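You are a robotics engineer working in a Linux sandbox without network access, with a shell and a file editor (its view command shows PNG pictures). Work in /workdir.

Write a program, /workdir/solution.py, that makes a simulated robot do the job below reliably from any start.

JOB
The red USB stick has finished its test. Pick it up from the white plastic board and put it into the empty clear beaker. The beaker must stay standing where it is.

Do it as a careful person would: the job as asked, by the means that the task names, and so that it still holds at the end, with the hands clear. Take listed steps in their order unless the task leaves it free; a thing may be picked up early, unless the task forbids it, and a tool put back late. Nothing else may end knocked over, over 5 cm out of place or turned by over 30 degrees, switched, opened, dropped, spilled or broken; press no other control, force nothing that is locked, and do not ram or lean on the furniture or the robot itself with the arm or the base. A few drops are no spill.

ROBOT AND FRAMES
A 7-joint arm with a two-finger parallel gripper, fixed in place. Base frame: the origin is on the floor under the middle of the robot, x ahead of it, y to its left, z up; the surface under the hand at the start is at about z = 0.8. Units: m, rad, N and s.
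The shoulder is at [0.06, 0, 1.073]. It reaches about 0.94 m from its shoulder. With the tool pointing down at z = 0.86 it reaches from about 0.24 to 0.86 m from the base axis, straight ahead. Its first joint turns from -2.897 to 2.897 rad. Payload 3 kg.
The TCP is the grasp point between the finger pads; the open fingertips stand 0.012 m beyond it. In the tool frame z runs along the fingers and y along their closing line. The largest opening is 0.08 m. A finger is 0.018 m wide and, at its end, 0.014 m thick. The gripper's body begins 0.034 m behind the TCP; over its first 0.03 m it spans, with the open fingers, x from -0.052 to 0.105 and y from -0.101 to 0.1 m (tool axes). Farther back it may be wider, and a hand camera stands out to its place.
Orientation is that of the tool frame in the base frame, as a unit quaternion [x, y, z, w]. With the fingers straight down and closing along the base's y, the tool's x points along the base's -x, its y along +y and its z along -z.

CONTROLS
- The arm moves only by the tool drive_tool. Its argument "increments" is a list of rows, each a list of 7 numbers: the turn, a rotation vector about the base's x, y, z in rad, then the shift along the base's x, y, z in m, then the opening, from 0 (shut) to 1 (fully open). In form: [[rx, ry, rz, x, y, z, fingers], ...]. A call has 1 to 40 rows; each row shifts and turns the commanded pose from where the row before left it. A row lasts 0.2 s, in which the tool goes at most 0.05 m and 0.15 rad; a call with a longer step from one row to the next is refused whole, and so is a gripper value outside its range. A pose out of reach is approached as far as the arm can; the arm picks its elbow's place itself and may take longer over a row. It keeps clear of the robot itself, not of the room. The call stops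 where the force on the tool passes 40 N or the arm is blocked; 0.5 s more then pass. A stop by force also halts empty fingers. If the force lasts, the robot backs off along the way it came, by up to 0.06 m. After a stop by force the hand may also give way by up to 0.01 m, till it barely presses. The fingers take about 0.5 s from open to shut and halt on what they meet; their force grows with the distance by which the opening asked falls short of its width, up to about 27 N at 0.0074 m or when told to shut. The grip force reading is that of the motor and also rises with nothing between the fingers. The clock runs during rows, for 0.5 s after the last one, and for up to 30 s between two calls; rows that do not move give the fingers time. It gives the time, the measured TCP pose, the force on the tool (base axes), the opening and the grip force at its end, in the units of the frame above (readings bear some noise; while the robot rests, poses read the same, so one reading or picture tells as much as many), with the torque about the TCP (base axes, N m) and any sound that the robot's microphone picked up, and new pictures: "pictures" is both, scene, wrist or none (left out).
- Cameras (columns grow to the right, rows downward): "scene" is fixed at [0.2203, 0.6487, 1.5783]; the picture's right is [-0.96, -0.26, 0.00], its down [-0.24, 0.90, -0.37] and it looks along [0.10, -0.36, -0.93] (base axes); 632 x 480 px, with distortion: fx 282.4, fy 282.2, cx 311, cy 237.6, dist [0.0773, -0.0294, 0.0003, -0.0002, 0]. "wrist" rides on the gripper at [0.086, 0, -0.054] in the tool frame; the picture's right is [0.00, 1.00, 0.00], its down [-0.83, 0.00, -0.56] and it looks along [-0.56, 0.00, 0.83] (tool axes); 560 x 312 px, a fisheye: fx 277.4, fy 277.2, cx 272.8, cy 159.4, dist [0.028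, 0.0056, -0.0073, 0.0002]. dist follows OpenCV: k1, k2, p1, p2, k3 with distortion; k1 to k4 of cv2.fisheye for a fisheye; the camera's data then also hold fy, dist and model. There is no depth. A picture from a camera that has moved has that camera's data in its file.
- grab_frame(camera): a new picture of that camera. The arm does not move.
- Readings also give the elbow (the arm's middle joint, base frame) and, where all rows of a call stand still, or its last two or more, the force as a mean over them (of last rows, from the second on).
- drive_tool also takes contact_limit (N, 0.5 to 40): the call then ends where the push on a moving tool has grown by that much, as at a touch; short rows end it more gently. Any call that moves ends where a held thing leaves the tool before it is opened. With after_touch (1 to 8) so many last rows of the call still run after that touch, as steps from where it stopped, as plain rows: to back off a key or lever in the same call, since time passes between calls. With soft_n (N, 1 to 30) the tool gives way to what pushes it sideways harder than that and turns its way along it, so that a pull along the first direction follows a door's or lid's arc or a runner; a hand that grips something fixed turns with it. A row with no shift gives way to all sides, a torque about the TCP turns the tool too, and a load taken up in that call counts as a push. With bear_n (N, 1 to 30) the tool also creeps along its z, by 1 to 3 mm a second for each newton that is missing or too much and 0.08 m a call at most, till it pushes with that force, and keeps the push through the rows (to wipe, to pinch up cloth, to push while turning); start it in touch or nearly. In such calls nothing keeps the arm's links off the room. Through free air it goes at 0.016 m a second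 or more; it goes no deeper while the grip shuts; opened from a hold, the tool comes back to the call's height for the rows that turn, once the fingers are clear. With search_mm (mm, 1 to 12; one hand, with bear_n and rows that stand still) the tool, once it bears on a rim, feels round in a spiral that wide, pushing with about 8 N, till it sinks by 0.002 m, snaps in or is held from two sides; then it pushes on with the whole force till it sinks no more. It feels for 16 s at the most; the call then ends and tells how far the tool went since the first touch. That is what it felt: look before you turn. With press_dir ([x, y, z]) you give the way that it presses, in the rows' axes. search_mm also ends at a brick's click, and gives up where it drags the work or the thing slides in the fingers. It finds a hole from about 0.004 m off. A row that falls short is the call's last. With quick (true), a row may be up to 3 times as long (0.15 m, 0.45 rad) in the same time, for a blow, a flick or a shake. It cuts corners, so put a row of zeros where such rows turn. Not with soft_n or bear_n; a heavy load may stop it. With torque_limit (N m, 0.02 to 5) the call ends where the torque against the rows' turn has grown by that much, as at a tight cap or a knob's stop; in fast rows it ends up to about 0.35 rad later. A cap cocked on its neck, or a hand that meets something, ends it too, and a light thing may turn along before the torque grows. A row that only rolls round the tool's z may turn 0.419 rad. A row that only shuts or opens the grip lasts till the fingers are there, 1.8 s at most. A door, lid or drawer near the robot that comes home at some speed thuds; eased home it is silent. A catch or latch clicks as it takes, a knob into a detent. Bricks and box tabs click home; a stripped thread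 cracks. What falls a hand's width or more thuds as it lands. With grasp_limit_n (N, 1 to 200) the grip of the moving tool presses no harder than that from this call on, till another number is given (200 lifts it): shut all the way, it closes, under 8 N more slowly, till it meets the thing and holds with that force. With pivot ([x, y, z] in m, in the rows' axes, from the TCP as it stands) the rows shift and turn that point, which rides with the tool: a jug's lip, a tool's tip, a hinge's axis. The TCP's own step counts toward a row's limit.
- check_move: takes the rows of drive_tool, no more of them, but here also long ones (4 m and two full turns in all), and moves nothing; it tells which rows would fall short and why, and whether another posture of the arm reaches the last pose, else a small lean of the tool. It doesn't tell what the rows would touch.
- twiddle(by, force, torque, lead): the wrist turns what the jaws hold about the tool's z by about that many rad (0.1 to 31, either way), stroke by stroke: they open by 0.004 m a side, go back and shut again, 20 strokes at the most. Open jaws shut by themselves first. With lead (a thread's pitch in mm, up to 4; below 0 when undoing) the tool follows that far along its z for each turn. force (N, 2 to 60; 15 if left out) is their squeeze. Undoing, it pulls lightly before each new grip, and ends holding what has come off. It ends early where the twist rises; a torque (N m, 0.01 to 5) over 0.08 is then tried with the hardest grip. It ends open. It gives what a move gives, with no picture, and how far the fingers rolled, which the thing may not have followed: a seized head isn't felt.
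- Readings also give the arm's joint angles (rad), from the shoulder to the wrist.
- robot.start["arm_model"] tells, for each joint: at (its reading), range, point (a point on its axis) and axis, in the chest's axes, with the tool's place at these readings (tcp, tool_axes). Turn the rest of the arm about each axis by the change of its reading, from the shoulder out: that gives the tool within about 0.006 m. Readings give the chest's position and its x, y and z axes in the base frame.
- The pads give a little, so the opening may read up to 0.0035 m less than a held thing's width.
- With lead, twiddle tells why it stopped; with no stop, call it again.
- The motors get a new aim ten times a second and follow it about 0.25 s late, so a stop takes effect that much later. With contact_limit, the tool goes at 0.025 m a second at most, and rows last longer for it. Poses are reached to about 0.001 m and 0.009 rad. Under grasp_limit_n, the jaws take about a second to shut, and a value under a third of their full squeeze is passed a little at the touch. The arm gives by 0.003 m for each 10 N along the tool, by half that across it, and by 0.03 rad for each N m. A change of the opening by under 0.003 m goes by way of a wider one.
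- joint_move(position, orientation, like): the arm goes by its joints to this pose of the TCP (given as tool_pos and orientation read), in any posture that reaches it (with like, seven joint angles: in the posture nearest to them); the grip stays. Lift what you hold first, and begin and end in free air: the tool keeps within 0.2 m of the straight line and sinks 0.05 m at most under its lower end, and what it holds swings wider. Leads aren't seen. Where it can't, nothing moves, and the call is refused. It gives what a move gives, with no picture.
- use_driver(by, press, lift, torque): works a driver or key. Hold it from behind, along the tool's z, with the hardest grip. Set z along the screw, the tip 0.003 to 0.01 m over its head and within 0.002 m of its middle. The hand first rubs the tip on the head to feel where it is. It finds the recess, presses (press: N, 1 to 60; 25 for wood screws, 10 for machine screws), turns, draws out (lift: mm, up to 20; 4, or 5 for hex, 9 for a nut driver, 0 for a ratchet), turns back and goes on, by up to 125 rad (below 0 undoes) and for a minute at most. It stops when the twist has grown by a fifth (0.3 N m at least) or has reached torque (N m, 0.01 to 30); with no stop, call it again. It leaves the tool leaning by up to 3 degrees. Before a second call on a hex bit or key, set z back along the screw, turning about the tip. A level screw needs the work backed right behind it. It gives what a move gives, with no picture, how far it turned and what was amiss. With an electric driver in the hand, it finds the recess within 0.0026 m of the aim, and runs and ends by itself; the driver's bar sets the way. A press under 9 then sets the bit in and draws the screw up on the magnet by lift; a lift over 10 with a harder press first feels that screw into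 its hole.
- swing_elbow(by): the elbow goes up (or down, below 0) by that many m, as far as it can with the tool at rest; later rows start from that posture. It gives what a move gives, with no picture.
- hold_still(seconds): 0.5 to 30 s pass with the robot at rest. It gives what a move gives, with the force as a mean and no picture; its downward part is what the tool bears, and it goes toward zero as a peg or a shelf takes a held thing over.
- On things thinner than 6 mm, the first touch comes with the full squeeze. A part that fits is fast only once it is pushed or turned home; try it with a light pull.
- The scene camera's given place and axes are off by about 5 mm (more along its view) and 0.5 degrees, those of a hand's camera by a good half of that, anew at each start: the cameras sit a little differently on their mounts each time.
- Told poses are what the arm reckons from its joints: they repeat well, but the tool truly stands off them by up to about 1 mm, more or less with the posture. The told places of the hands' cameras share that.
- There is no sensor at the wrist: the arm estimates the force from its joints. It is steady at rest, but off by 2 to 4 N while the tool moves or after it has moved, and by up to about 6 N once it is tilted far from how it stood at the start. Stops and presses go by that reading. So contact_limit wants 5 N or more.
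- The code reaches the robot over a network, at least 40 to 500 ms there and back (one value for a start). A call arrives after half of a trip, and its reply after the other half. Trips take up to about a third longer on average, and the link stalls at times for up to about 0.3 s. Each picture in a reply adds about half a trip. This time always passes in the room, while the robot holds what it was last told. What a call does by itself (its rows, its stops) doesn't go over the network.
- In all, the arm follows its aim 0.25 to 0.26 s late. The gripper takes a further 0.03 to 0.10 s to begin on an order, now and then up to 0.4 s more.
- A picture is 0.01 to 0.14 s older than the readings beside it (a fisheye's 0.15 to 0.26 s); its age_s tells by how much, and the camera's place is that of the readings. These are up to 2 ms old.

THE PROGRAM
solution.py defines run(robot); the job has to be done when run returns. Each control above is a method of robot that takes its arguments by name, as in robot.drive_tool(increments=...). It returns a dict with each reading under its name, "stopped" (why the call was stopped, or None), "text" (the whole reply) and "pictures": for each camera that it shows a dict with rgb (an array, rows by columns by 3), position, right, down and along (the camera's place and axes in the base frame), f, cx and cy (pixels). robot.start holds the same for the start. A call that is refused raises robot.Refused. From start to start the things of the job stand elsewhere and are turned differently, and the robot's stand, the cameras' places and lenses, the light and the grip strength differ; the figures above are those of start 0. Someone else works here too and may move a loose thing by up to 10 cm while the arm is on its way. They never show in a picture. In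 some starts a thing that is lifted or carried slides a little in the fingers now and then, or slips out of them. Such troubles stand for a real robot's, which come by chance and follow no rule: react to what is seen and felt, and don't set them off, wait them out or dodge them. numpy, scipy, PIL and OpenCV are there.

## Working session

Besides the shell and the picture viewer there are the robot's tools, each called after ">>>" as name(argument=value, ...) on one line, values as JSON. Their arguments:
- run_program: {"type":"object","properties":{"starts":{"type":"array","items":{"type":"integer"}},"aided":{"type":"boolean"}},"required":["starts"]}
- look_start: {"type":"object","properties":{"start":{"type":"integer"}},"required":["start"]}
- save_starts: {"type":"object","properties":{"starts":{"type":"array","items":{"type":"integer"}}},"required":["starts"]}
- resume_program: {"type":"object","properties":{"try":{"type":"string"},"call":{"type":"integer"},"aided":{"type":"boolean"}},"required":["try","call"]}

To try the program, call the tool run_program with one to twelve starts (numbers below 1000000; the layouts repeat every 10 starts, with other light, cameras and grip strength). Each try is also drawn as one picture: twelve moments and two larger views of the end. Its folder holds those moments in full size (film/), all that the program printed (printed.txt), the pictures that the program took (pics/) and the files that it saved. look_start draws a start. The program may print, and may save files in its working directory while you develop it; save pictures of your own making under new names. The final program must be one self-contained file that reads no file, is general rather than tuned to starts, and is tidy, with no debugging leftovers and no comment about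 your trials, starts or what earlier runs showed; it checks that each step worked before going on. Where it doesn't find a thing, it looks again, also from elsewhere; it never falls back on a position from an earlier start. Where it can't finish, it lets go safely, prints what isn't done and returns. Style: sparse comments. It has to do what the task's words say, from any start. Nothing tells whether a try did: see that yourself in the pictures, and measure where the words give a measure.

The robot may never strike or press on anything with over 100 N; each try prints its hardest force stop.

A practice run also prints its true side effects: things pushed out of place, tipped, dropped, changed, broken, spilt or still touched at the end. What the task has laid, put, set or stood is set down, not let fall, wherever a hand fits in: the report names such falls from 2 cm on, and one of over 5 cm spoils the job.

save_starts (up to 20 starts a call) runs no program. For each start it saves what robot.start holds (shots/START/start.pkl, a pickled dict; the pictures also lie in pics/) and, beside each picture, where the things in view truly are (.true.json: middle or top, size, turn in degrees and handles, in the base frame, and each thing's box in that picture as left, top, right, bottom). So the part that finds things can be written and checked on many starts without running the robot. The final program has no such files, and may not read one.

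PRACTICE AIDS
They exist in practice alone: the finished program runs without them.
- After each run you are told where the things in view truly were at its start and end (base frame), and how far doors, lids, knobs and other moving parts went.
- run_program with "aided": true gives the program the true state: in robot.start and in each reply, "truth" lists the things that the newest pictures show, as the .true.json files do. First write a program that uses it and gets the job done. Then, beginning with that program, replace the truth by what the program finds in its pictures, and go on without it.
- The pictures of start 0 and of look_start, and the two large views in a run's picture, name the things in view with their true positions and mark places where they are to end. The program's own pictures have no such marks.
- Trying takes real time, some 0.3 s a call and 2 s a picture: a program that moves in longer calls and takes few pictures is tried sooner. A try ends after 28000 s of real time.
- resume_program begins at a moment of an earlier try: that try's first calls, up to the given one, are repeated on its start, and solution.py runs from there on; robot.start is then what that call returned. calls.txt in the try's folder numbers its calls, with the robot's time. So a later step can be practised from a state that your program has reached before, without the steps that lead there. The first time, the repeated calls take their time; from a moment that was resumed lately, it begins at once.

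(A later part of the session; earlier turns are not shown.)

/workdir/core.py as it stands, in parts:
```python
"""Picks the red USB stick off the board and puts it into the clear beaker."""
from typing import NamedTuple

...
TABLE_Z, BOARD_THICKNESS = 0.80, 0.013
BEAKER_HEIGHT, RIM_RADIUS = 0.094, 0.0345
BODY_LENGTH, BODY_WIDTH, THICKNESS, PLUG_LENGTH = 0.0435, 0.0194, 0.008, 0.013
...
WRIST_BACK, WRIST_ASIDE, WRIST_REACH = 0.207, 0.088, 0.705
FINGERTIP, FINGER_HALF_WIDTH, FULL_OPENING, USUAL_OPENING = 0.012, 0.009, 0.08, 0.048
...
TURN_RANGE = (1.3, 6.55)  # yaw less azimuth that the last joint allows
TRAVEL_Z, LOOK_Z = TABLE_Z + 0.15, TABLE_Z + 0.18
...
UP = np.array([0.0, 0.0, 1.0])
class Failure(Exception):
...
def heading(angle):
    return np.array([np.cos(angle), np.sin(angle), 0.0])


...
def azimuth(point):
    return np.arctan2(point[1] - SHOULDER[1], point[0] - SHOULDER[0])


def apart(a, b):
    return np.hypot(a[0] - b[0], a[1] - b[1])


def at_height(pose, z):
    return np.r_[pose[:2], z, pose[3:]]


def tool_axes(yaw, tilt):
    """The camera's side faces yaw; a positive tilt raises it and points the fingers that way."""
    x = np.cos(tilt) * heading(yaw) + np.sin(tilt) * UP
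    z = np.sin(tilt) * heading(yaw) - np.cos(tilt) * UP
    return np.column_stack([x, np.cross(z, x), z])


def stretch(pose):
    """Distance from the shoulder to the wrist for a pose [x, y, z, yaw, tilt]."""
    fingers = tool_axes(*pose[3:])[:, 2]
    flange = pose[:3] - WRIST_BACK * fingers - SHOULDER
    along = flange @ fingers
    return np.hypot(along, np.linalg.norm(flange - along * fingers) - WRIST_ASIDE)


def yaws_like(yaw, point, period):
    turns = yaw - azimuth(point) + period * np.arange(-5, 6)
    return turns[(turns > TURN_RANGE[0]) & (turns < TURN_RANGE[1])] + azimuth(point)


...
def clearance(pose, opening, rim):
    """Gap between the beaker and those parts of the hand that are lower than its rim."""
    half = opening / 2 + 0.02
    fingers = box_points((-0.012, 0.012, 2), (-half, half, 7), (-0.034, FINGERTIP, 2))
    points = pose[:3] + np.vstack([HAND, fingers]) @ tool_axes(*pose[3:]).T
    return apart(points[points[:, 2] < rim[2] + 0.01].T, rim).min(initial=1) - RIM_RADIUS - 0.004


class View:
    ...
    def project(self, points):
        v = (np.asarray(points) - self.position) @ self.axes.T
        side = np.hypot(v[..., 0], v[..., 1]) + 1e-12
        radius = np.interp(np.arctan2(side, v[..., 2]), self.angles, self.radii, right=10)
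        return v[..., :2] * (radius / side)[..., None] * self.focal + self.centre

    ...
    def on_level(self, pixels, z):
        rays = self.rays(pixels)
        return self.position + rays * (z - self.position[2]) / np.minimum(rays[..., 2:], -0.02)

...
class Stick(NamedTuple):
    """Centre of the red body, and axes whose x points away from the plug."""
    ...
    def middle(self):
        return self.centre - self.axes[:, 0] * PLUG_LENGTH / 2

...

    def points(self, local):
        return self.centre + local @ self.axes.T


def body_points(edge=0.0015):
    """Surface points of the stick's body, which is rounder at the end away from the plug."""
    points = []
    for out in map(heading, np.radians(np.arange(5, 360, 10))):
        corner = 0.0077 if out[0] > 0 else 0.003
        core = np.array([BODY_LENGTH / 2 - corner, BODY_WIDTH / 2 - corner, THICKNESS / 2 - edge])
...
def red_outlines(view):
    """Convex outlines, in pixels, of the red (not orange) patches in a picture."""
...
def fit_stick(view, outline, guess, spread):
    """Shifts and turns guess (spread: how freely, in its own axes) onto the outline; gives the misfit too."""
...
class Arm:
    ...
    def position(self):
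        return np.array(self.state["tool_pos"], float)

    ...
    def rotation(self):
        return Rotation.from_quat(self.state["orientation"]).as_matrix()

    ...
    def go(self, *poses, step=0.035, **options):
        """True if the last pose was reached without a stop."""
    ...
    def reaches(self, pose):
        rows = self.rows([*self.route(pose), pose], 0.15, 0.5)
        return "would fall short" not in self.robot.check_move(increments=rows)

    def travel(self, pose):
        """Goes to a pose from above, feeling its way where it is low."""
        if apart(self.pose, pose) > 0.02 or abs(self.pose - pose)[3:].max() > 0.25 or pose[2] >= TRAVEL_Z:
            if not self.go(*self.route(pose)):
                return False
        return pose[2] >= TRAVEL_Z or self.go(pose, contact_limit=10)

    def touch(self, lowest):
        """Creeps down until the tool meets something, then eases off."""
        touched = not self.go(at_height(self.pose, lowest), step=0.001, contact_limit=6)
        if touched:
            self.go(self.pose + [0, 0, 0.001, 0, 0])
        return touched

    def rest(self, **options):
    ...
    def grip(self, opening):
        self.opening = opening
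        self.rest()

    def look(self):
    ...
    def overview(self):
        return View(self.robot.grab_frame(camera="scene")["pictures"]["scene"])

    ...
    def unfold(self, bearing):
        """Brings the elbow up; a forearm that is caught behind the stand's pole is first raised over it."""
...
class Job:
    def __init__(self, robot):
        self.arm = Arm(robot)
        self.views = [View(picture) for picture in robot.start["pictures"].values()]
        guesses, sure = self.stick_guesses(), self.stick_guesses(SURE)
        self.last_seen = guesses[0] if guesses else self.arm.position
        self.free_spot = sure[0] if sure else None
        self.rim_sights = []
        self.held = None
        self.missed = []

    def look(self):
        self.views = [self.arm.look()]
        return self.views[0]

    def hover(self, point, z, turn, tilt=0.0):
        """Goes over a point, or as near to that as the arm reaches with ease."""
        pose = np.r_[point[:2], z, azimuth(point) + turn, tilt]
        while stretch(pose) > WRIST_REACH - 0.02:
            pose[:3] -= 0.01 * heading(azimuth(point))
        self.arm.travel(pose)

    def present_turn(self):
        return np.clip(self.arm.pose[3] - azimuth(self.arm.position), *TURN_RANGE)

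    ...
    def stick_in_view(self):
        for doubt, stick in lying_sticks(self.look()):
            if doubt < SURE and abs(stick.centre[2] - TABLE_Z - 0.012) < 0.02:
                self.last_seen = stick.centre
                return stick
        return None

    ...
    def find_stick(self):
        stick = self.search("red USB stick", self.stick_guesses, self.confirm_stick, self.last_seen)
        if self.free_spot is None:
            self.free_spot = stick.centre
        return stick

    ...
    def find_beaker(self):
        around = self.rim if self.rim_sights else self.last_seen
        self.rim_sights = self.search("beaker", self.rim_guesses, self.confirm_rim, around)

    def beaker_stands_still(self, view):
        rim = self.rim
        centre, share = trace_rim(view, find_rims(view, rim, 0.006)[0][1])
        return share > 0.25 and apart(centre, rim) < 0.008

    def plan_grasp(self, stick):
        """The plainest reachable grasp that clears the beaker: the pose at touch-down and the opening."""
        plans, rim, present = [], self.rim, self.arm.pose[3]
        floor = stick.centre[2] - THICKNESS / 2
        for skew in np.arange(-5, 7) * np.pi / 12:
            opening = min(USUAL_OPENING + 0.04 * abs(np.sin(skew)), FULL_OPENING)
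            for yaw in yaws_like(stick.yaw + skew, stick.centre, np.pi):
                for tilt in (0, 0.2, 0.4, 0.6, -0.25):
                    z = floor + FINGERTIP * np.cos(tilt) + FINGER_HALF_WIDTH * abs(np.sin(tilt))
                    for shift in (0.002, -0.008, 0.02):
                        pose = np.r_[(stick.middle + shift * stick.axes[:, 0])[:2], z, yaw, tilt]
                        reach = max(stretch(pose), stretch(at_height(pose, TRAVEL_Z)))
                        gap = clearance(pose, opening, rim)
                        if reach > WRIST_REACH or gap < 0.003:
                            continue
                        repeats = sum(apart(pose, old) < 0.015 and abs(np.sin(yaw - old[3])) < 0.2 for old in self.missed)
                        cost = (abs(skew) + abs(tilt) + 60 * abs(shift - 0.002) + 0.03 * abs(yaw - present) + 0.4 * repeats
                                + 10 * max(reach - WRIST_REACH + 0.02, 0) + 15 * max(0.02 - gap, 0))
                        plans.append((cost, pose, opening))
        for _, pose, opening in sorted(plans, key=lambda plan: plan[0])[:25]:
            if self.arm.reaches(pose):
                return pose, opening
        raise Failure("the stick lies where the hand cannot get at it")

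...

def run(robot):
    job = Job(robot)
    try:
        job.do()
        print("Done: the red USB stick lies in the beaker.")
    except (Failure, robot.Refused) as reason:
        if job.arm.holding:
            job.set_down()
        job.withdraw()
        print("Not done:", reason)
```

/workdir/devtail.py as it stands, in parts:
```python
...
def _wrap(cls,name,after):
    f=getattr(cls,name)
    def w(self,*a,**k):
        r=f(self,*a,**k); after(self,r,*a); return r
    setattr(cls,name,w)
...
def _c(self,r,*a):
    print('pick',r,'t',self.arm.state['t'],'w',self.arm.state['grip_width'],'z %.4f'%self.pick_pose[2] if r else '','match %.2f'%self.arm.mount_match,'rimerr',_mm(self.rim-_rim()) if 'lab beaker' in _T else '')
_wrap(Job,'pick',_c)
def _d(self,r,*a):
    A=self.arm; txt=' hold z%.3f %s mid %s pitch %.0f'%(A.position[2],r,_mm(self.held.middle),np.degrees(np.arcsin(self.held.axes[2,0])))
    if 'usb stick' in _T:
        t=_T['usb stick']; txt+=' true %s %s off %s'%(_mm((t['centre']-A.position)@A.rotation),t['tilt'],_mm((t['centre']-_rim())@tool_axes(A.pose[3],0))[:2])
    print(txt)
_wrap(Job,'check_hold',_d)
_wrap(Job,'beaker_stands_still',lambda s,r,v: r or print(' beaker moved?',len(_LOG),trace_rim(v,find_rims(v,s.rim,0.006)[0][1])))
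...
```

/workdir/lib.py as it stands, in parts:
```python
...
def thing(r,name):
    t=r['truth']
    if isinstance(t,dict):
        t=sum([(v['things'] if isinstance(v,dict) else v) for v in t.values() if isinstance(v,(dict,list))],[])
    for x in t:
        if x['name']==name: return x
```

```bash
cd /workdir; python3 - <<'E'
s=open('core.py').read()
s=s.replace('''        """Creeps down until the tool meets something, then eases off."""
        touched = not self.go(at_height(self.pose, lowest), step=0.001, contact_limit=6)
        if touched:
            self.go(self.pose + [0, 0, 0.001, 0, 0])
        return touched
''','''        """Creeps down; True if the tool met something on the way."""
        return not self.go(at_height(self.pose, lowest), step=0.001, contact_limit=6)
''')
s=s.replace('''    def points(self, local):
        return self.centre + local @ self.axes.T
''','''    def points(self, local):
        return self.centre + local @ self.axes.T

    def seen_from(self, position, rotation):
        return Stick((self.centre - position) @ rotation, rotation.T @ self.axes)

    def carried_by(self, position, rotation):
        return Stick(position + rotation @ self.centre, rotation @ self.axes)
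''')
s=s.replace("        self.held = None\n","        self.grasped = self.held = None\n        self.grasp_tilt = 0\n")
a=s.index("    def plan_grasp(self"); b=s.index("def run(robot)")
s=s[:a]+'''    def awkwardness(self, pose, opening, rim):
        """Cost of a pose on the table for stretching, turning and crowding the beaker; infinite if unsafe."""
        reach = max(stretch(pose), stretch(at_height(pose, TRAVEL_Z)))
        gap = clearance(pose, opening, rim) if reach < WRIST_REACH else 0
        if gap < 0.003:
            return np.inf
        return 10 * max(reach - WRIST_REACH + 0.02, 0) + 15 * max(0.02 - gap, 0)

    def plan_grasp(self, stick):
        """The plainest grasp that can be reached: the pose at touch-down and the opening."""
        plans, rim, present = [], self.rim, self.arm.pose[3]
        floor = stick.centre[2] - THICKNESS / 2
        for skew in np.arange(-5, 7) * np.pi / 12:
            opening = min(USUAL_OPENING + 0.04 * abs(np.sin(skew)), FULL_OPENING)
            yaws = yaws_like(stick.yaw + skew, stick.centre, np.pi)
            for yaw, tilt, shift in product(yaws, (0, 0.2, 0.4, 0.6, -0.25), (0, -0.01, 0.018)):
                z = floor + FINGERTIP * np.cos(tilt) + FINGER_HALF_WIDTH * abs(np.sin(tilt))
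                pose = np.r_[(stick.middle + (0.002 + shift) * stick.axes[:, 0])[:2], z, yaw, tilt]
                repeats = sum(apart(pose, old) < 0.015 and abs(np.sin(yaw - old[3])) < 0.2 for old in self.missed)
                cost = abs(skew) + abs(tilt) + 60 * abs(shift) + 0.03 * abs(yaw - present) + 0.2 * repeats
                plans.append((cost + self.awkwardness(pose, opening, rim), pose, opening))
        for cost, pose, opening in sorted(plans, key=lambda plan: plan[0])[:25]:
            if cost < np.inf and self.arm.reaches(pose):
                return pose, opening
        raise Failure("the stick lies where the hand cannot get at it")

    def approach(self, pose, height):
        if self.arm.travel(pose + [0, 0, height, 0, 0]):
            return True
        self.missed.append(pose)
        self.withdraw()
        self.find_beaker()
        return False

    def line_up(self, stick):
        """Follows the stick until it is seen right under the fingers; None if it is lost."""
        for _ in range(6):
            aim = stick
            stick = self.approach(self.plan_grasp(aim)[0], 0.045) and self.stick_in_view()
            if not stick:
                return None
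            if apart(stick.middle, aim.middle) < 0.012 and abs(np.sin(stick.yaw - aim.yaw)) < 0.2:
                return stick
        return None

    def pick(self, stick):
        arm = self.arm
        stick = self.line_up(stick)
        if not stick:
            return False
        pose, arm.opening = self.plan_grasp(stick)
        if not self.approach(pose, 0.01):
            return False
        view = self.look()
        if not any(apart(view.on_level(o, stick.centre[2]).mean(0), stick.centre) < 0.015 for o in red_outlines(view)):
            return False
        if arm.touch(pose[2] - 0.018):
            arm.grip(0)
        if not arm.holding:
            self.missed.append(pose)
            return False
        along = heading(pose[3]) * np.sign(np.cos(stick.yaw - pose[3]))
        centre = arm.position + along * ((stick.centre - arm.position) @ along) + UP * (stick.centre[2] - pose[2])
        squared = Stick(centre, np.column_stack([along, np.cross(UP, along), UP]))
        self.grasped = self.held = squared.seen_from(arm.position, arm.rotation)
        self.grasp_tilt = pose[4]
        arm.go(at_height(arm.pose, TRAVEL_Z), step=0.02)
        return arm.holding

    def see_hold(self, view):
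        """Updates how the stick sits between the fingers; False if it is not seen there."""
        frame = self.arm.position, self.arm.rotation
        guess = self.grasped.carried_by(*frame)
        spread = np.array([0.004, 0.002, 0.002, 0.03, 0.06, 0.05])
        fits = [fit_stick(view, outline, guess, spread) for outline in red_outlines(view)
                if apart(outline.mean(0), view.project(guess.centre)) < 60]
        stick, misfit = min(fits, key=lambda fit: fit[1], default=(None, np.inf))
        if misfit < 0.025:
            self.held = stick.seen_from(*frame)
        return misfit < 0.1

    def hold_fits_beaker(self):
        return self.arm.state["grip_width"] < BODY_WIDTH + 0.003 and abs(self.held.middle[0]) < 0.011

    def drop_pose(self, yaw, tilt, nudge=0.0):
        """The pose that has the whole stick centred in the beaker, just below its rim."""
        rim = self.rim
        place = rim + nudge * heading(yaw) - tool_axes(yaw, tilt) @ self.held.middle
        return np.r_[place[:2], rim[2] - 0.005, yaw, tilt]

    def plan_drop(self):
        bearing = azimuth(self.rim)
        turn = np.clip(self.arm.pose[3] - bearing, TURN_RANGE[0] + 0.2, TURN_RANGE[1] - 0.2)
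        for turn, tilt in [(turn, 0), (np.pi, 0), (2 * np.pi, 0.2), (2 * np.pi, 0.4)]:
            pose = self.drop_pose(bearing + turn, tilt)
            if stretch(pose) < WRIST_REACH and self.arm.reaches(pose):
                return bearing + turn, tilt
        raise Failure("the beaker is out of reach")

    def put_in(self):
        """Carries the stick over and lowers it, checking hold and beaker; lets go only inside the rim."""
        arm = self.arm
        if not self.hold_fits_beaker():
            return self.set_down()
        attitude = self.plan_drop()
        arm.travel(at_height(self.drop_pose(*attitude), TRAVEL_Z))
        above = 0.036 + BODY_LENGTH / 2 * abs((tool_axes(*attitude) @ self.held.axes)[2, 0])
        for nudge in (None, 0, 0.003, -0.003):
            view = self.look()
            if not arm.holding:
                return None
            if not (self.see_hold(view) and self.hold_fits_beaker()):
                return self.set_down()
            if not self.beaker_stands_still(view):
                break
            if nudge is not None:
                pose = self.drop_pose(*attitude, nudge)
                if arm.go(at_height(pose, arm.position[2]), pose, step=0.002, contact_limit=6):
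                    return arm.grip(BODY_WIDTH + 0.005)
            arm.go(self.drop_pose(*attitude) + [0, 0, above, 0, 0], step=0.006, contact_limit=10)
        return self.find_beaker()

    def set_down(self):
        """Lays the stick back on the board, as level as it was picked up."""
        arm, rim = self.arm, self.rim
        z = TABLE_Z + BOARD_THICKNESS + FINGERTIP
        opening = np.clip(arm.state["grip_width"] + 0.015, USUAL_OPENING, FULL_OPENING)
        yaws = yaws_like(arm.pose[3], self.free_spot, np.pi / 5)
        pose = min((np.r_[self.free_spot[:2], z, yaw, self.grasp_tilt] for yaw in yaws),
                   key=lambda pose: self.awkwardness(pose, opening, rim) + 0.03 * abs(pose[3] - arm.pose[3]))
        arm.travel(pose + [0, 0, 0.02, 0, 0])
        if arm.holding:
            arm.touch(z - 0.018)
        arm.grip(opening)

    def withdraw(self):
        arm = self.arm
        arm.go(at_height(arm.pose, max(arm.position[2], LOOK_Z)), step=0.02)
        if not arm.holding:
            arm.grip(USUAL_OPENING)

    def look_into_beaker(self):
        self.hover(self.rim, LOOK_Z + 0.02, self.present_turn(), 0.55)
        return self.look()

    def stick_is_in_beaker(self):
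        view = self.look_into_beaker()
        if not self.beaker_stands_still(view):
            self.find_beaker()
            view = self.look_into_beaker()
        patches = (view.on_level(outline, TABLE_Z + 0.01) for outline in red_outlines(view))
        return any(apart(points.T, self.rim).max() < RIM_RADIUS + 0.01 and np.ptp(points, axis=0).max() > 0.015
                   for points in patches)

    def do(self):
        arm, first_views = self.arm, self.views
        arm.unfold(azimuth(self.last_seen))
        self.find_beaker()
        self.views = self.views + first_views
        for _ in range(12):
            if not arm.holding:
                stick = self.find_stick()
                if apart(stick.middle, self.rim) < RIM_RADIUS / 2:
                    return
                if not self.pick(stick):
                    self.withdraw()
                    continue
            self.put_in()
            if not arm.holding:
                self.last_seen = arm.position
                self.withdraw()
                if self.stick_is_in_beaker():
                    return
        raise Failure("the stick could not be got into the beaker")


'''+s[b:]
s=s.replace('"""Cost of a pose on the table for stretching, turning and crowding the beaker; infinite if unsafe."""','"""Cost of a low pose for stretching the arm and crowding the beaker; infinite if unsafe."""')
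s=s.replace("from typing import NamedTuple","from itertools import product\nfrom typing import NamedTuple")
open('core.py','w').write(s)
d=open('devtail.py').read()
d=d.replace("_wrap(Job,'check_hold',_d)","_wrap(Job,'see_hold',_d)").replace("'z %.4f'%self.pick_pose[2] if r else ''","'z %.4f'%[x for x in _LOG if 'touch' in x['stack']][-1]['tool_pos'][2] if r else ''")
d=d.replace("def _d(self,r,*a):\n    A=self.arm;","def _d(self,r,*a):\n    A=self.arm\n    if r and A.position[2]>0.945: return\n    pass;")
open('devtail.py','w').write(d)
E
cat core.py devtail.py > solution.py; python3 -c "import solution"
```

```text
(no output)
```

>>> run_program(starts=[61,64,65,66,67,68,69,20], aided=true)

```text
start 61: the program ran to its end; ended at 63 s after 35 calls; force stops 0; side effects: none; picture: runs/010_start61/film.png
truly, at the start (base frame, m): usb stick middle [0.289, 0.735, 0.817], turned 54.0 degrees; lab beaker middle [0.136, 0.419, 0.847], turned 149.0 degrees
truly, at the end (base frame, m): usb stick middle [0.135, 0.42, 0.808], turned 52.0 degrees; lab beaker middle [0.136, 0.419, 0.847], turned 149.0 degrees; crimp pin middle [0.204, 0.297, 0.803], turned -157.0 degrees; red test lead middle [0.396, 0.39, 0.803]; white plastic board middle [0.287, 0.647, 0.806], turned 45.0 degrees; folded cardboard strip middle [-0.129, 0.636, 0.852], turned 47.0 degrees
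truly, parts that move: emergency stop button slides from 0 (shut) to 5 (open) mm: 0 at the start, 0 to 0 on the way, 0 at the end; pendant minus key slides from 0 (shut) to 2 (open) mm: -0 at the start, -0 to -0 on the way, -0 at the end; pendant run key slides from 0 (shut) to 2 (open) mm: -0 at the start, -0 to -0 on the way, -0 at the end; pendant reverse key slides from 0 (shut) to 2 (open) mm: -0 at the start, -0 to -0 on the way, -0 at the end; pendant stop key slides from 0 (shut) to 2 (open) mm: -0 at the start, -0 to -0 on the way, -0 at the end; pendant plus key slides from 0 (shut) to 2 (open) mm: -0 at the start, -0 to -0 on the way, -0 at the end; pendant power key slides from 0 (shut) to 2 (open) mm: -0 at the start, -0 to -0 on the way, -0 at the end; blue button slides from 0 (shut) to 4 (open) mm: -0 at the start, -0 to -0 on the way, -0 at the end
plan r0.77 turn 6.0 skew 0.00 tilt 0.00 shift 2 gap 0.26
 see z0.872 [-14.5, -11.5, -20.4] 8
plan r0.73 turn 6.0 skew 0.00 tilt 0.00 shift 2 gap 0.20
plan r0.75 turn 5.9 skew 0.00 tilt 0.00 shift 2 gap 0.21
pick True t 46.0 w 0.0188 z 0.8258 match 0.94 rimerr [0.3, 0.1, -0.7]
 hold z0.926 True mid [-1.8, 0.2, 7.6] pitch 1 true [-3.2, -0.1, 8.9] 0 off [-1.6, -0.4]
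in beaker True t 62.6
Done: the red USB stick lies in the beaker.

start 64: the program ran to its end; ended at 86 s after 46 calls; force stops 0; side effects: none; picture: runs/010_start64/film.png
truly, at the start (base frame, m): usb stick middle [0.316, 0.675, 0.817], turned 60.0 degrees; lab beaker middle [0.131, 0.479, 0.847], turned 0.0 degrees; crimp pin middle [0.169, 0.332, 0.803], turned -157.0 degrees; red test lead middle [0.361, 0.425, 0.803]
truly, at the end (base frame, m): usb stick middle [0.132, 0.478, 0.808], turned 60.0 degrees; lab beaker middle [0.13, 0.479, 0.847], turned 0.0 degrees; white plastic board middle [0.252, 0.682, 0.806], turned 45.0 degrees; red test lead middle [0.361, 0.425, 0.803]; folded cardboard strip middle [-0.164, 0.672, 0.852], turned 47.0 degrees; camera target plate middle [0.445, 0.68, 0.813], turned 44.0 degrees; crimp pin middle [0.497, 0.572, 0.803], turned 76.0 degrees
truly, parts that move: pendant reverse key slides from 0 (shut) to 2 (open) mm: -0 at the start, -0 to -0 on the way, -0 at the end; pendant stop key slides from 0 (shut) to 2 (open) mm: -0 at the start, -0 to -0 on the way, -0 at the end; pendant minus key slides from 0 (shut) to 2 (open) mm: -0 at the start, -0 to -0 on the way, -0 at the end; pendant run key slides from 0 (shut) to 2 (open) mm: -0 at the start, -0 to -0 on the way, -0 at the end; pendant power key slides from 0 (shut) to 2 (open) mm: -0 at the start, -0 to -0 on the way, -0 at the end; emergency stop button slides from 0 (shut) to 5 (open) mm: 0 at the start, 0 to 0 on the way, 0 at the end; pendant plus key slides from 0 (shut) to 2 (open) mm: -0 at the start, -0 to -0 on the way, -0 at the end
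plan r0.72 turn 6.1 skew 0.00 tilt 0.00 shift 2 gap 0.17
pick True t 37.3 w 0.0189 z 0.8257 match 0.94 rimerr [-0.9, -0.1, -0.6]
 STOP 19 ['go', 'travel', 'put_in'] stopped in row 9: the held thing left the too [0.148, 0.497, 0.952] [-2.4, 2.1, 2.6]
in beaker False t 46.7
plan r0.62 turn 6.1 skew 0.00 tilt 0.00 shift 2 gap 0.07
pick True t 67.3 w 0.0189 z 0.8254 match 0.94 rimerr [-0.9, -0.1, -0.6]
 hold z0.925 True mid [-2.6, 0.1, 7.9] pitch 1 true [-3.0, 0.0, 8.2] 0 off [-0.5, -0.9]
in beaker True t 85.7
Done: the red USB stick lies in the beaker.

start 65: the program ran to its end; ended at 61 s after 28 calls; force stops 0; side effects: none; picture: runs/010_start65/film.png
truly, at the start (base frame, m): usb stick middle [0.289, 0.694, 0.817], turned -15.0 degrees; lab beaker middle [-0.011, 0.504, 0.847], turned 7.0 degrees; red test lead middle [0.361, 0.425, 0.803]; crimp pin middle [0.169, 0.332, 0.803], turned -157.0 degrees
truly, at the end (base frame, m): usb stick middle [-0.01, 0.502, 0.808], turned -16.0 degrees; lab beaker middle [-0.011, 0.502, 0.847], turned 6.0 degrees; folded cardboard strip middle [-0.164, 0.672, 0.852], turned 47.0 degrees; crimp pin middle [0.169, 0.332, 0.803], turned -157.0 degrees; white plastic board middle [0.252, 0.682, 0.806], turned 45.0 degrees; red test lead middle [0.361, 0.425, 0.803]
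truly, parts that move: pendant reverse key slides from 0 (shut) to 2 (open) mm: -0 at the start, -0 to -0 on the way, -0 at the end; pendant stop key slides from 0 (shut) to 2 (open) mm: -0 at the start, -0 to -0 on the way, -0 at the end; pendant power key slides from 0 (shut) to 2 (open) mm: -0 at the start, -0 to -0 on the way, -0 at the end; pendant minus key slides from 0 (shut) to 2 (open) mm: -0 at the start, -0 to -0 on the way, -0 at the end; pendant run key slides from 0 (shut) to 2 (open) mm: -0 at the start, -0 to -0 on the way, -0 at the end; emergency stop button slides from 0 (shut) to 5 (open) mm: 0 at the start, 0 to 0 on the way, 0 at the end; pendant plus key slides from 0 (shut) to 2 (open) mm: -0 at the start, -0 to -0 on the way, -0 at the end
plan r0.73 turn 4.8 skew 0.00 tilt 0.00 shift 2 gap 0.21
pick True t 40.1 w 0.0187 z 0.8252 match 0.95 rimerr [-0.3, 0.2, -0.3]
 hold z0.926 True mid [-1.3, 0.1, 7.2] pitch 1 true [-1.8, 0.2, 8.1] 0 off [-1.9, 0.8]
in beaker True t 61.0
Done: the red USB stick lies in the beaker.

start 66: the program ran to its end; ended at 49 s after 27 calls; force stops 0; side effects: none; picture: runs/010_start66/film.png
truly, at the start (base frame, m): usb stick middle [0.644, 0.287, 0.817], turned -37.0 degrees; lab beaker middle [0.363, 0.458, 0.847], turned -101.0 degrees; crimp pin middle [0.354, 0.165, 0.803], turned 158.0 degrees; red test lead middle [0.556, 0.095, 0.803]
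truly, at the end (base frame, m): usb stick middle [0.363, 0.458, 0.808], turned -12.0 degrees; lab beaker middle [0.364, 0.458, 0.847], turned -101.0 degrees; folded cardboard strip middle [0.359, 0.641, 0.852], turned 3.0 degrees; crimp pin middle [0.354, 0.165, 0.803], turned 158.0 degrees; white plastic board middle [0.66, 0.354, 0.806], turned 0.0 degrees
truly, parts that move: emergency stop button slides from 0 (shut) to 5 (open) mm: 0 at the start, 0 to 0 on the way, 0 at the end; pendant reverse key slides from 0 (shut) to 2 (open) mm: -0 at the start, -0 to -0 on the way, -0 at the end; pendant stop key slides from 0 (shut) to 2 (open) mm: -0 at the start, -0 to -0 on the way, -0 at the end; pendant minus key slides from 0 (shut) to 2 (open) mm: -0 at the start, -0 to -0 on the way, -0 at the end; pendant run key slides from 0 (shut) to 2 (open) mm: -0 at the start, -0 to -0 on the way, -0 at the end; pendant power key slides from 0 (shut) to 2 (open) mm: -0 at the start, -0 to -0 on the way, -0 at the end; pendant plus key slides from 0 (shut) to 2 (open) mm: -0 at the start, -0 to -0 on the way, -0 at the end
plan r0.65 turn 5.2 skew 0.00 tilt 0.00 shift 2 gap 0.24
pick True t 32.4 w 0.0187 z 0.8249 match 0.95 rimerr [0.5, 0.3, -1.3]
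 hold z0.925 True mid [-3.0, -0.1, 8.2] pitch 1 true [-2.3, -0.2, 7.8] 0 off [1.1, -0.8]
in beaker True t 49.4
Done: the red USB stick lies in the beaker.

start 67: the program ran to its end; ended at 63 s after 32 calls; force stops 0; side effects: none; picture: runs/010_start67/film.png
truly, at the start (base frame, m): usb stick middle [0.226, 0.671, 0.817], turned -155.0 degrees; lab beaker middle [-0.01, 0.502, 0.847], turned 1.0 degrees
truly, at the end (base frame, m): usb stick middle [-0.008, 0.501, 0.808], turned -158.0 degrees; lab beaker middle [-0.011, 0.503, 0.847], turned 1.0 degrees; crimp pin middle [0.098, 0.332, 0.803], turned -157.0 degrees; folded cardboard strip middle [-0.235, 0.672, 0.852], turned 48.0 degrees; white plastic board middle [0.181, 0.682, 0.806], turned 45.0 degrees; red test lead middle [0.29, 0.425, 0.803]
truly, parts that move: pendant reverse key slides from 0 (shut) to 2 (open) mm: -0 at the start, -0 to -0 on the way, -0 at the end; pendant stop key slides from 0 (shut) to 2 (open) mm: -0 at the start, -0 to -0 on the way, -0 at the end; pendant minus key slides from 0 (shut) to 2 (open) mm: -0 at the start, -0 to -0 on the way, -0 at the end; pendant run key slides from 0 (shut) to 2 (open) mm: -0 at the start, -0 to -0 on the way, -0 at the end; pendant power key slides from 0 (shut) to 2 (open) mm: -0 at the start, -0 to -0 on the way, -0 at the end; emergency stop button slides from 0 (shut) to 5 (open) mm: 0 at the start, 0 to 0 on the way, 0 at the end; pendant plus key slides from 0 (shut) to 2 (open) mm: -0 at the start, -0 to -0 on the way, -0 at the end
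plan r0.69 turn 5.4 skew 0.00 tilt 0.00 shift 2 gap 0.19
pick True t 44.8 w 0.0185 z 0.8244 match 0.95 rimerr [-1.3, -1.1, -1.2]
 hold z0.925 True mid [2.4, -0.1, 7.9] pitch -1 true [2.6, -0.5, 7.9] 0 off [-1.3, 0.5]
in beaker True t 63.2
Done: the red USB stick lies in the beaker.

start 68: the program ran to its end; ended at 51 s after 28 calls; force stops 0; side effects: none; picture: runs/010_start68/film.png
truly, at the start (base frame, m): usb stick middle [0.237, 0.636, 0.817], turned -46.0 degrees; lab beaker middle [-0.003, 0.664, 0.847], turned 140.0 degrees; crimp pin middle [0.169, 0.403, 0.803], turned -157.0 degrees; folded cardboard strip middle [-0.164, 0.743, 0.852], turned 48.0 degrees
truly, at the end (base frame, m): usb stick middle [-0.008, 0.663, 0.808], turned -61.0 degrees; lab beaker middle [-0.003, 0.663, 0.847], turned 140.0 degrees; folded cardboard strip middle [-0.164, 0.743, 0.852], turned 48.0 degrees; white plastic board middle [0.251, 0.753, 0.806], turned 45.0 degrees; crimp pin middle [0.169, 0.403, 0.803], turned -157.0 degrees; red test lead middle [0.361, 0.496, 0.803]
truly, parts that move: pendant reverse key slides from 0 (shut) to 2 (open) mm: -0 at the start, -0 to -0 on the way, -0 at the end; pendant minus key slides from 0 (shut) to 2 (open) mm: -0 at the start, -0 to -0 on the way, -0 at the end; pendant stop key slides from 0 (shut) to 2 (open) mm: -0 at the start, -0 to -0 on the way, -0 at the end; pendant run key slides from 0 (shut) to 2 (open) mm: -0 at the start, -0 to -0 on the way, -0 at the end; pendant power key slides from 0 (shut) to 2 (open) mm: -0 at the start, -0 to -0 on the way, -0 at the end; emergency stop button slides from 0 (shut) to 5 (open) mm: 0 at the start, 0 to 0 on the way, 0 at the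 end; pendant plus key slides from 0 (shut) to 2 (open) mm: -0 at the start, -0 to -0 on the way, -0 at the end
plan r0.66 turn 4.2 skew 0.00 tilt 0.00 shift 2 gap 0.11
pick True t 34.5 w 0.0189 z 0.8250 match 0.94 rimerr [0.4, -0.9, -0.8]
 hold z0.925 True mid [-2.0, 0.1, 11.1] pitch 2 true [-2.0, -0.3, 10.8] 1 off [-0.1, -0.9]
in beaker True t 50.6
Done: the red USB stick lies in the beaker.

start 69: the program ran to its end; ended at 52 s after 28 calls; force stops 0; side effects: none; picture: runs/010_start69/film.png
truly, at the start (base frame, m): usb stick middle [0.662, 0.266, 0.817], turned -101.0 degrees; lab beaker middle [0.389, 0.416, 0.847], turned 31.0 degrees; crimp pin middle [0.354, 0.115, 0.803], turned 158.0 degrees; red test lead middle [0.556, 0.045, 0.803]
truly, at the end (base frame, m): usb stick middle [0.391, 0.418, 0.808], turned -101.0 degrees; lab beaker middle [0.39, 0.416, 0.847], turned 31.0 degrees; folded cardboard strip middle [0.359, 0.591, 0.852], turned 3.0 degrees; white plastic board middle [0.66, 0.304, 0.806], turned 0.0 degrees; crimp pin middle [0.354, 0.115, 0.803], turned 158.0 degrees
truly, parts that move: pendant stop key slides from 0 (shut) to 2 (open) mm: -0 at the start, -0 to -0 on the way, -0 at the end; pendant run key slides from 0 (shut) to 2 (open) mm: -0 at the start, -0 to -0 on the way, -0 at the end; emergency stop button slides from 0 (shut) to 5 (open) mm: 0 at the start, 0 to 0 on the way, 0 at the end; pendant reverse key slides from 0 (shut) to 2 (open) mm: -0 at the start, -0 to -0 on the way, -0 at the end; pendant minus key slides from 0 (shut) to 2 (open) mm: -0 at the start, -0 to -0 on the way, -0 at the end; pendant power key slides from 0 (shut) to 2 (open) mm: -0 at the start, -0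 to -0 on the way, -0 at the end; pendant plus key slides from 0 (shut) to 2 (open) mm: -0 at the start, -0 to -0 on the way, -0 at the end
plan r0.66 turn 4.1 skew 0.00 tilt 0.00 shift 2 gap 0.16
pick True t 34.6 w 0.0189 z 0.8251 match 0.93 rimerr [0.2, -0.1, -0.3]
 hold z0.926 True mid [-1.1, 0.2, 7.2] pitch 1 true [-2.0, 0.3, 7.9] 0 off [-1.0, -0.1]
in beaker True t 51.8
Done: the red USB stick lies in the beaker.

start 20: the program ran to its end; ended at 56 s after 28 calls; force stops 0; side effects: none; picture: runs/010_start20/film.png
truly, at the start (base frame, m): usb stick middle [0.316, 0.751, 0.817], turned 91.0 degrees; lab beaker middle [0.045, 0.496, 0.847], turned 15.0 degrees; folded cardboard strip middle [-0.164, 0.743, 0.852], turned 47.0 degrees
truly, at the end (base frame, m): usb stick middle [0.047, 0.503, 0.808], turned 89.0 degrees; lab beaker middle [0.046, 0.501, 0.847], turned 14.0 degrees; crimp pin middle [0.169, 0.403, 0.803], turned -157.0 degrees; folded cardboard strip middle [-0.164, 0.743, 0.852], turned 47.0 degrees; red test lead middle [0.361, 0.496, 0.803]; white plastic board middle [0.252, 0.753, 0.806], turned 45.0 degrees
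truly, parts that move: pendant reverse key slides from 0 (shut) to 2 (open) mm: -0 at the start, -0 to -0 on the way, -0 at the end; pendant stop key slides from 0 (shut) to 2 (open) mm: -0 at the start, -0 to -0 on the way, -0 at the end; pendant minus key slides from 0 (shut) to 2 (open) mm: -0 at the start, -0 to -0 on the way, -0 at the end; pendant run key slides from 0 (shut) to 2 (open) mm: -0 at the start, -0 to -0 on the way, -0 at the end; pendant power key slides from 0 (shut) to 2 (open) mm: -0 at the start, -0 to -0 on the way, -0 at the end; emergency stop button slides from 0 (shut) to 5 (open) mm: 0 at the start, 0 to 0 on the way, 0 at the end; pendant plus key slides from 0 (shut) to 2 (open) mm: -0 at the start, -0 to -0 on the way, -0 at the end
plan r0.80 turn 3.5 skew 0.00 tilt -0.25 shift 2 gap 0.17
pick True t 37.5 w 0.0187 z 0.8275 match 0.93 rimerr [0.3, 0.4, -1.3]
 hold z0.930 True mid [6.3, 0.2, 7.7] pitch 15 true [5.8, -0.1, 9.2] 15 off [-1.5, -0.1]
in beaker True t 56.0
Done: the red USB stick lies in the beaker.
```

```bash
cd /workdir; cat > tl.py <<'E'
import pickle,sys,numpy as np
sys.path.insert(0,'/workdir')
from lib import thing
L=pickle.load(open(f'/workdir/runs/{sys.argv[1]}/log.pkl','rb')); a=int(sys.argv[2]) if len(sys.argv)>2 else 0; b=int(sys.argv[3]) if len(sys.argv)>3 else 999
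for i,r in list(enumerate(L))[a:b]:
    if 'tool_pos' not in r: print(i,r['call'],r['stack'][:3],r.get('would fall short','')); continue
    s=thing(r,'usb stick') if r.get('truth') else None; k=thing(r,'lab beaker') if r.get('truth') else None
    print(i,r['t'],'/'.join(x for x in r['stack'][:4] if x[0]!='_'),r['tool_pos'],r['grip_width'],r['contact_force'],(r['stopped'] or '')[:40],'S',s and (s['centre'],s['yaw'],s['tilt']),'B',k and k['centre'][:2])
E
python3 tl.py 010_start20 17; echo; python3 tl.py 010_start64 14 28
```

```text
17 check_move ['reaches', 'plan_drop', 'put_in'] 
18 40.8 go/travel/put_in [0.0482, 0.5025, 0.9503] 0.0187 [-1.3, 1.2, -0.4]  S ([0.048, 0.497, 0.941], 91.0, 14) B [0.045, 0.496]
19 41.7 rest/look/look/put_in [0.0481, 0.5027, 0.95] 0.0187 [-1.5, 1.3, -0.4]  S ([0.048, 0.497, 0.941], 91.0, 14) B [0.045, 0.496]
20 43.2 go/put_in [0.0471, 0.504, 0.93] 0.0187 [-0.7, 1.1, 2.0]  S ([0.047, 0.498, 0.921], 91.0, 15) B [0.045, 0.496]
21 44.0 rest/look/look/put_in [0.0469, 0.5038, 0.9302] 0.0187 [-0.4, 1.0, 1.5]  S ([0.047, 0.498, 0.921], 91.0, 15) B [0.045, 0.496]
22 49.2 go/put_in [0.0471, 0.5032, 0.8877] 0.0187 [-0.4, 1.6, 1.2]  S ([0.047, 0.497, 0.878], 90.0, 14) B [0.045, 0.496]
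23 50.4 rest/grip/put_in [0.0471, 0.5034, 0.888] 0.0247 [-0.6, 0.8, 0.0]  S ([0.047, 0.503, 0.808], 89.0, 0) B [0.046, 0.501]
24 52.1 go/withdraw [0.0471, 0.503, 0.9805] 0.0247 [-1.3, 1.2, -1.4]  S ([0.047, 0.503, 0.808], 89.0, 0) B [0.046, 0.501]
25 53.1 rest/grip/withdraw [0.0471, 0.503, 0.9804] 0.0478 [-0.7, 1.4, -1.0]  S ([0.047, 0.503, 0.808], 89.0, 0) B [0.046, 0.501]
26 55.1 go/travel/hover/look_into_beaker [0.0472, 0.4971, 1.0006] 0.0478 [0.3, 0.4, -1.6]  S ([0.047, 0.503, 0.808], 89.0, 0) B [0.046, 0.501]
27 56.0 rest/look/look/look_into_beaker [0.0473, 0.4972, 1.0003] 0.0478 [1.0, 0.7, -1.1]  S ([0.047, 0.503, 0.808], 89.0, 0) B [0.046, 0.501]

14 34.0 go/touch/pick [0.3169, 0.6773, 0.8257] 0.048 [-1.0, 1.3, -0.8] stopped in row 14: the force on the tool S ([0.316, 0.675, 0.817], 60.0, 0) B [0.131, 0.479]
15 35.2 rest/grip/pick [0.3165, 0.6768, 0.8256] 0.0189 [-1.5, 1.2, -0.4]  S ([0.316, 0.675, 0.817], 60.0, 1) B [0.131, 0.479]
16 37.3 go/pick [0.3169, 0.6769, 0.95] 0.0189 [-1.2, 1.0, -2.1]  S ([0.316, 0.675, 0.941], 60.0, 1) B [0.131, 0.479]
17 check_move ['reaches', 'plan_drop', 'put_in'] 
18 40.3 go/travel/put_in [0.1477, 0.4973, 0.9519] 0.0 [-2.4, 2.1, 2.6] stopped in row 9: the held thing left th S ([0.24, 0.594, 0.817], 60.0, 0) B [0.131, 0.479]
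19 41.3 rest/look/look/put_in [0.1497, 0.4979, 0.9504] 0.0 [-0.6, 0.4, -1.1]  S ([0.24, 0.594, 0.817], 60.0, 0) B [0.131, 0.479]
20 42.6 go/withdraw [0.1498, 0.4974, 0.9796] 0.0 [0.5, 0.8, -0.3]  S ([0.24, 0.594, 0.817], 60.0, 0) B [0.131, 0.479]
21 43.8 rest/grip/withdraw [0.1498, 0.4975, 0.9795] 0.048 [0.8, 1.2, 0.0]  S ([0.24, 0.594, 0.817], 60.0, 0) B [0.131, 0.479]
22 45.7 go/travel/hover/look_into_beaker [0.1322, 0.4793, 0.9997] 0.048 [0.2, 2.2, -1.1]  S ([0.24, 0.594, 0.817], 60.0, 0) B [0.131, 0.479]
23 46.7 rest/look/look/look_into_beaker [0.1321, 0.4795, 0.9999] 0.048 [0.1, 2.6, -1.7]  S ([0.24, 0.594, 0.817], 60.0, 0) B [0.131, 0.479]
24 49.1 go/travel/hover/confirm_stick [0.2442, 0.6013, 0.971] 0.048 [-1.1, 2.7, -1.6]  S ([0.24, 0.594, 0.817], 60.0, 0) B [0.131, 0.479]
25 50.0 rest/look/look/stick_in_view [0.2442, 0.6009, 0.9705] 0.048 [-0.8, 2.7, -1.4]  S ([0.24, 0.594, 0.817], 60.0, 0) B [0.131, 0.479]
26 check_move ['reaches', 'plan_grasp', 'line_up'] 
27 55.4 go/travel/approach/line_up [0.2413, 0.5966, 0.8696] 0.048 [-0.1, 1.8, 3.1]  S ([0.24, 0.594, 0.817], 60.0, 0) B [0.131, 0.479]
```

View /workdir/runs/010_start64/film.png

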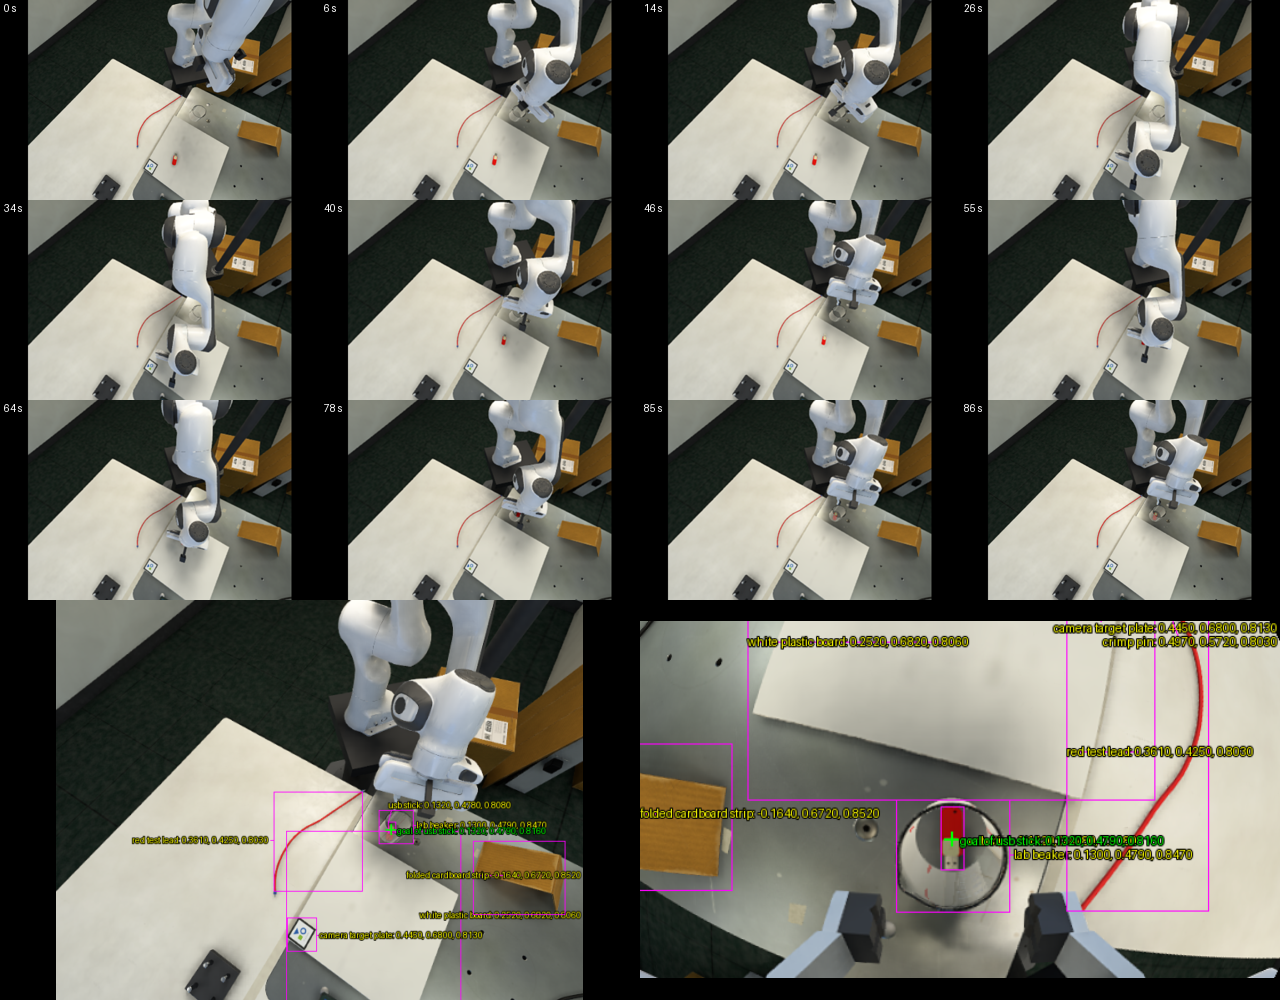

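```bash
cd /workdir; cat > exp1.py <<'E'

import sys; sys.path.insert(0,'/workdir')
from lib import thing
def run(robot):
    job=Job(robot); A=job.arm
    A.unfold(1.3); job.find_beaker()
    for tilt,side in ((0,0),(-0.25,0),(-0.25,0.05),(0,0.05)):
        rim=job.rim; yaw=np.pi/4+2*np.pi; d=heading(yaw); s=np.cross(UP,d)
        A.look(); b0=np.array(thing(A.state,'lab beaker')['centre']); rim=np.r_[b0[:2],0.895]
        ok=A.travel(np.r_[(rim+0.095*d+side*s)[:2],0.83,yaw,tilt])
        A.go(np.r_[(rim+0.088*d+side*s)[:2],0.83,yaw,tilt],step=0.003)
        A.go(np.r_[(rim+0.088*d+side*s)[:2],0.818,yaw,tilt],step=0.003,contact_limit=8)
        out=[]
        for r in np.arange(0.085,0.03,-0.003):
            A.go(np.r_[(rim+r*d+side*s)[:2],0.818,yaw,tilt],step=0.003,contact_limit=8)
            t=thing(A.state,'lab beaker'); m=apart(t['centre'],b0)
            if m>0.0012 or t['tilt']>0 or A.state['stopped']: break
        print('tilt',tilt,'side',side,ok,'touch at %.3f'%((A.position-rim)@d),'z %.3f'%A.position[2],round(m,4),t['tilt'],A.state['stopped'])
        A.overview()
        A.go(np.r_[(rim+0.088*d+side*s)[:2],0.82,yaw,tilt],step=0.003)
        job.withdraw(); job.hover(rim,0.98,np.pi)
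E
cat core.py exp1.py > solution.py
```

```text
(no output)
```

>>> run_program(starts=[63], aided=true)

```text
start 63: the program ran to its end; ended at 142 s after 76 calls; force stops 0; side effects: none; picture: runs/011_start63/film.png
truly, at the start (base frame, m): usb stick middle [0.254, 0.52, 0.817], turned -73.0 degrees; lab beaker middle [0.109, 0.445, 0.847], turned 159.0 degrees; crimp pin middle [0.169, 0.332, 0.803], turned -157.0 degrees; red test lead middle [0.361, 0.425, 0.803]
truly, at the end (base frame, m): usb stick middle [0.254, 0.52, 0.817], turned -73.0 degrees; lab beaker middle [0.106, 0.437, 0.847], turned 161.0 degrees; crimp pin middle [0.169, 0.332, 0.803], turned -157.0 degrees; red test lead middle [0.361, 0.425, 0.803]; white plastic board middle [0.251, 0.682, 0.806], turned 45.0 degrees; folded cardboard strip middle [-0.164, 0.672, 0.852], turned 48.0 degrees; crimp pin middle [0.497, 0.572, 0.803], turned 76.0 degrees; camera target plate middle [0.445, 0.68, 0.813], turned 44.0 degrees
truly, parts that move: pendant reverse key slides from 0 (shut) to 2 (open) mm: -0 at the start, -0 to -0 on the way, -0 at the end; pendant power key slides from 0 (shut) to 2 (open) mm: -0 at the start, -0 to -0 on the way, -0 at the end; pendant minus key slides from 0 (shut) to 2 (open) mm: -0 at the start, -0 to -0 on the way, -0 at the end; emergency stop button slides from 0 (shut) to 5 (open) mm: 0 at the start, 0 to 0 on the way, 0 at the end; pendant plus key slides from 0 (shut) to 2 (open) mm: -0 at the start, -0 to -0 on the way, -0 at the end
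tilt 0 side 0 True touch at 0.086 z 0.818 0.0014 0 None
tilt -0.25 side 0 True touch at 0.070 z 0.818 0.0028 0 None
tilt -0.25 side 0.05 True touch at 0.045 z 0.818 0.0022 0 None
tilt 0 side 0.05 True touch at 0.059 z 0.819 0.002 0 None
```

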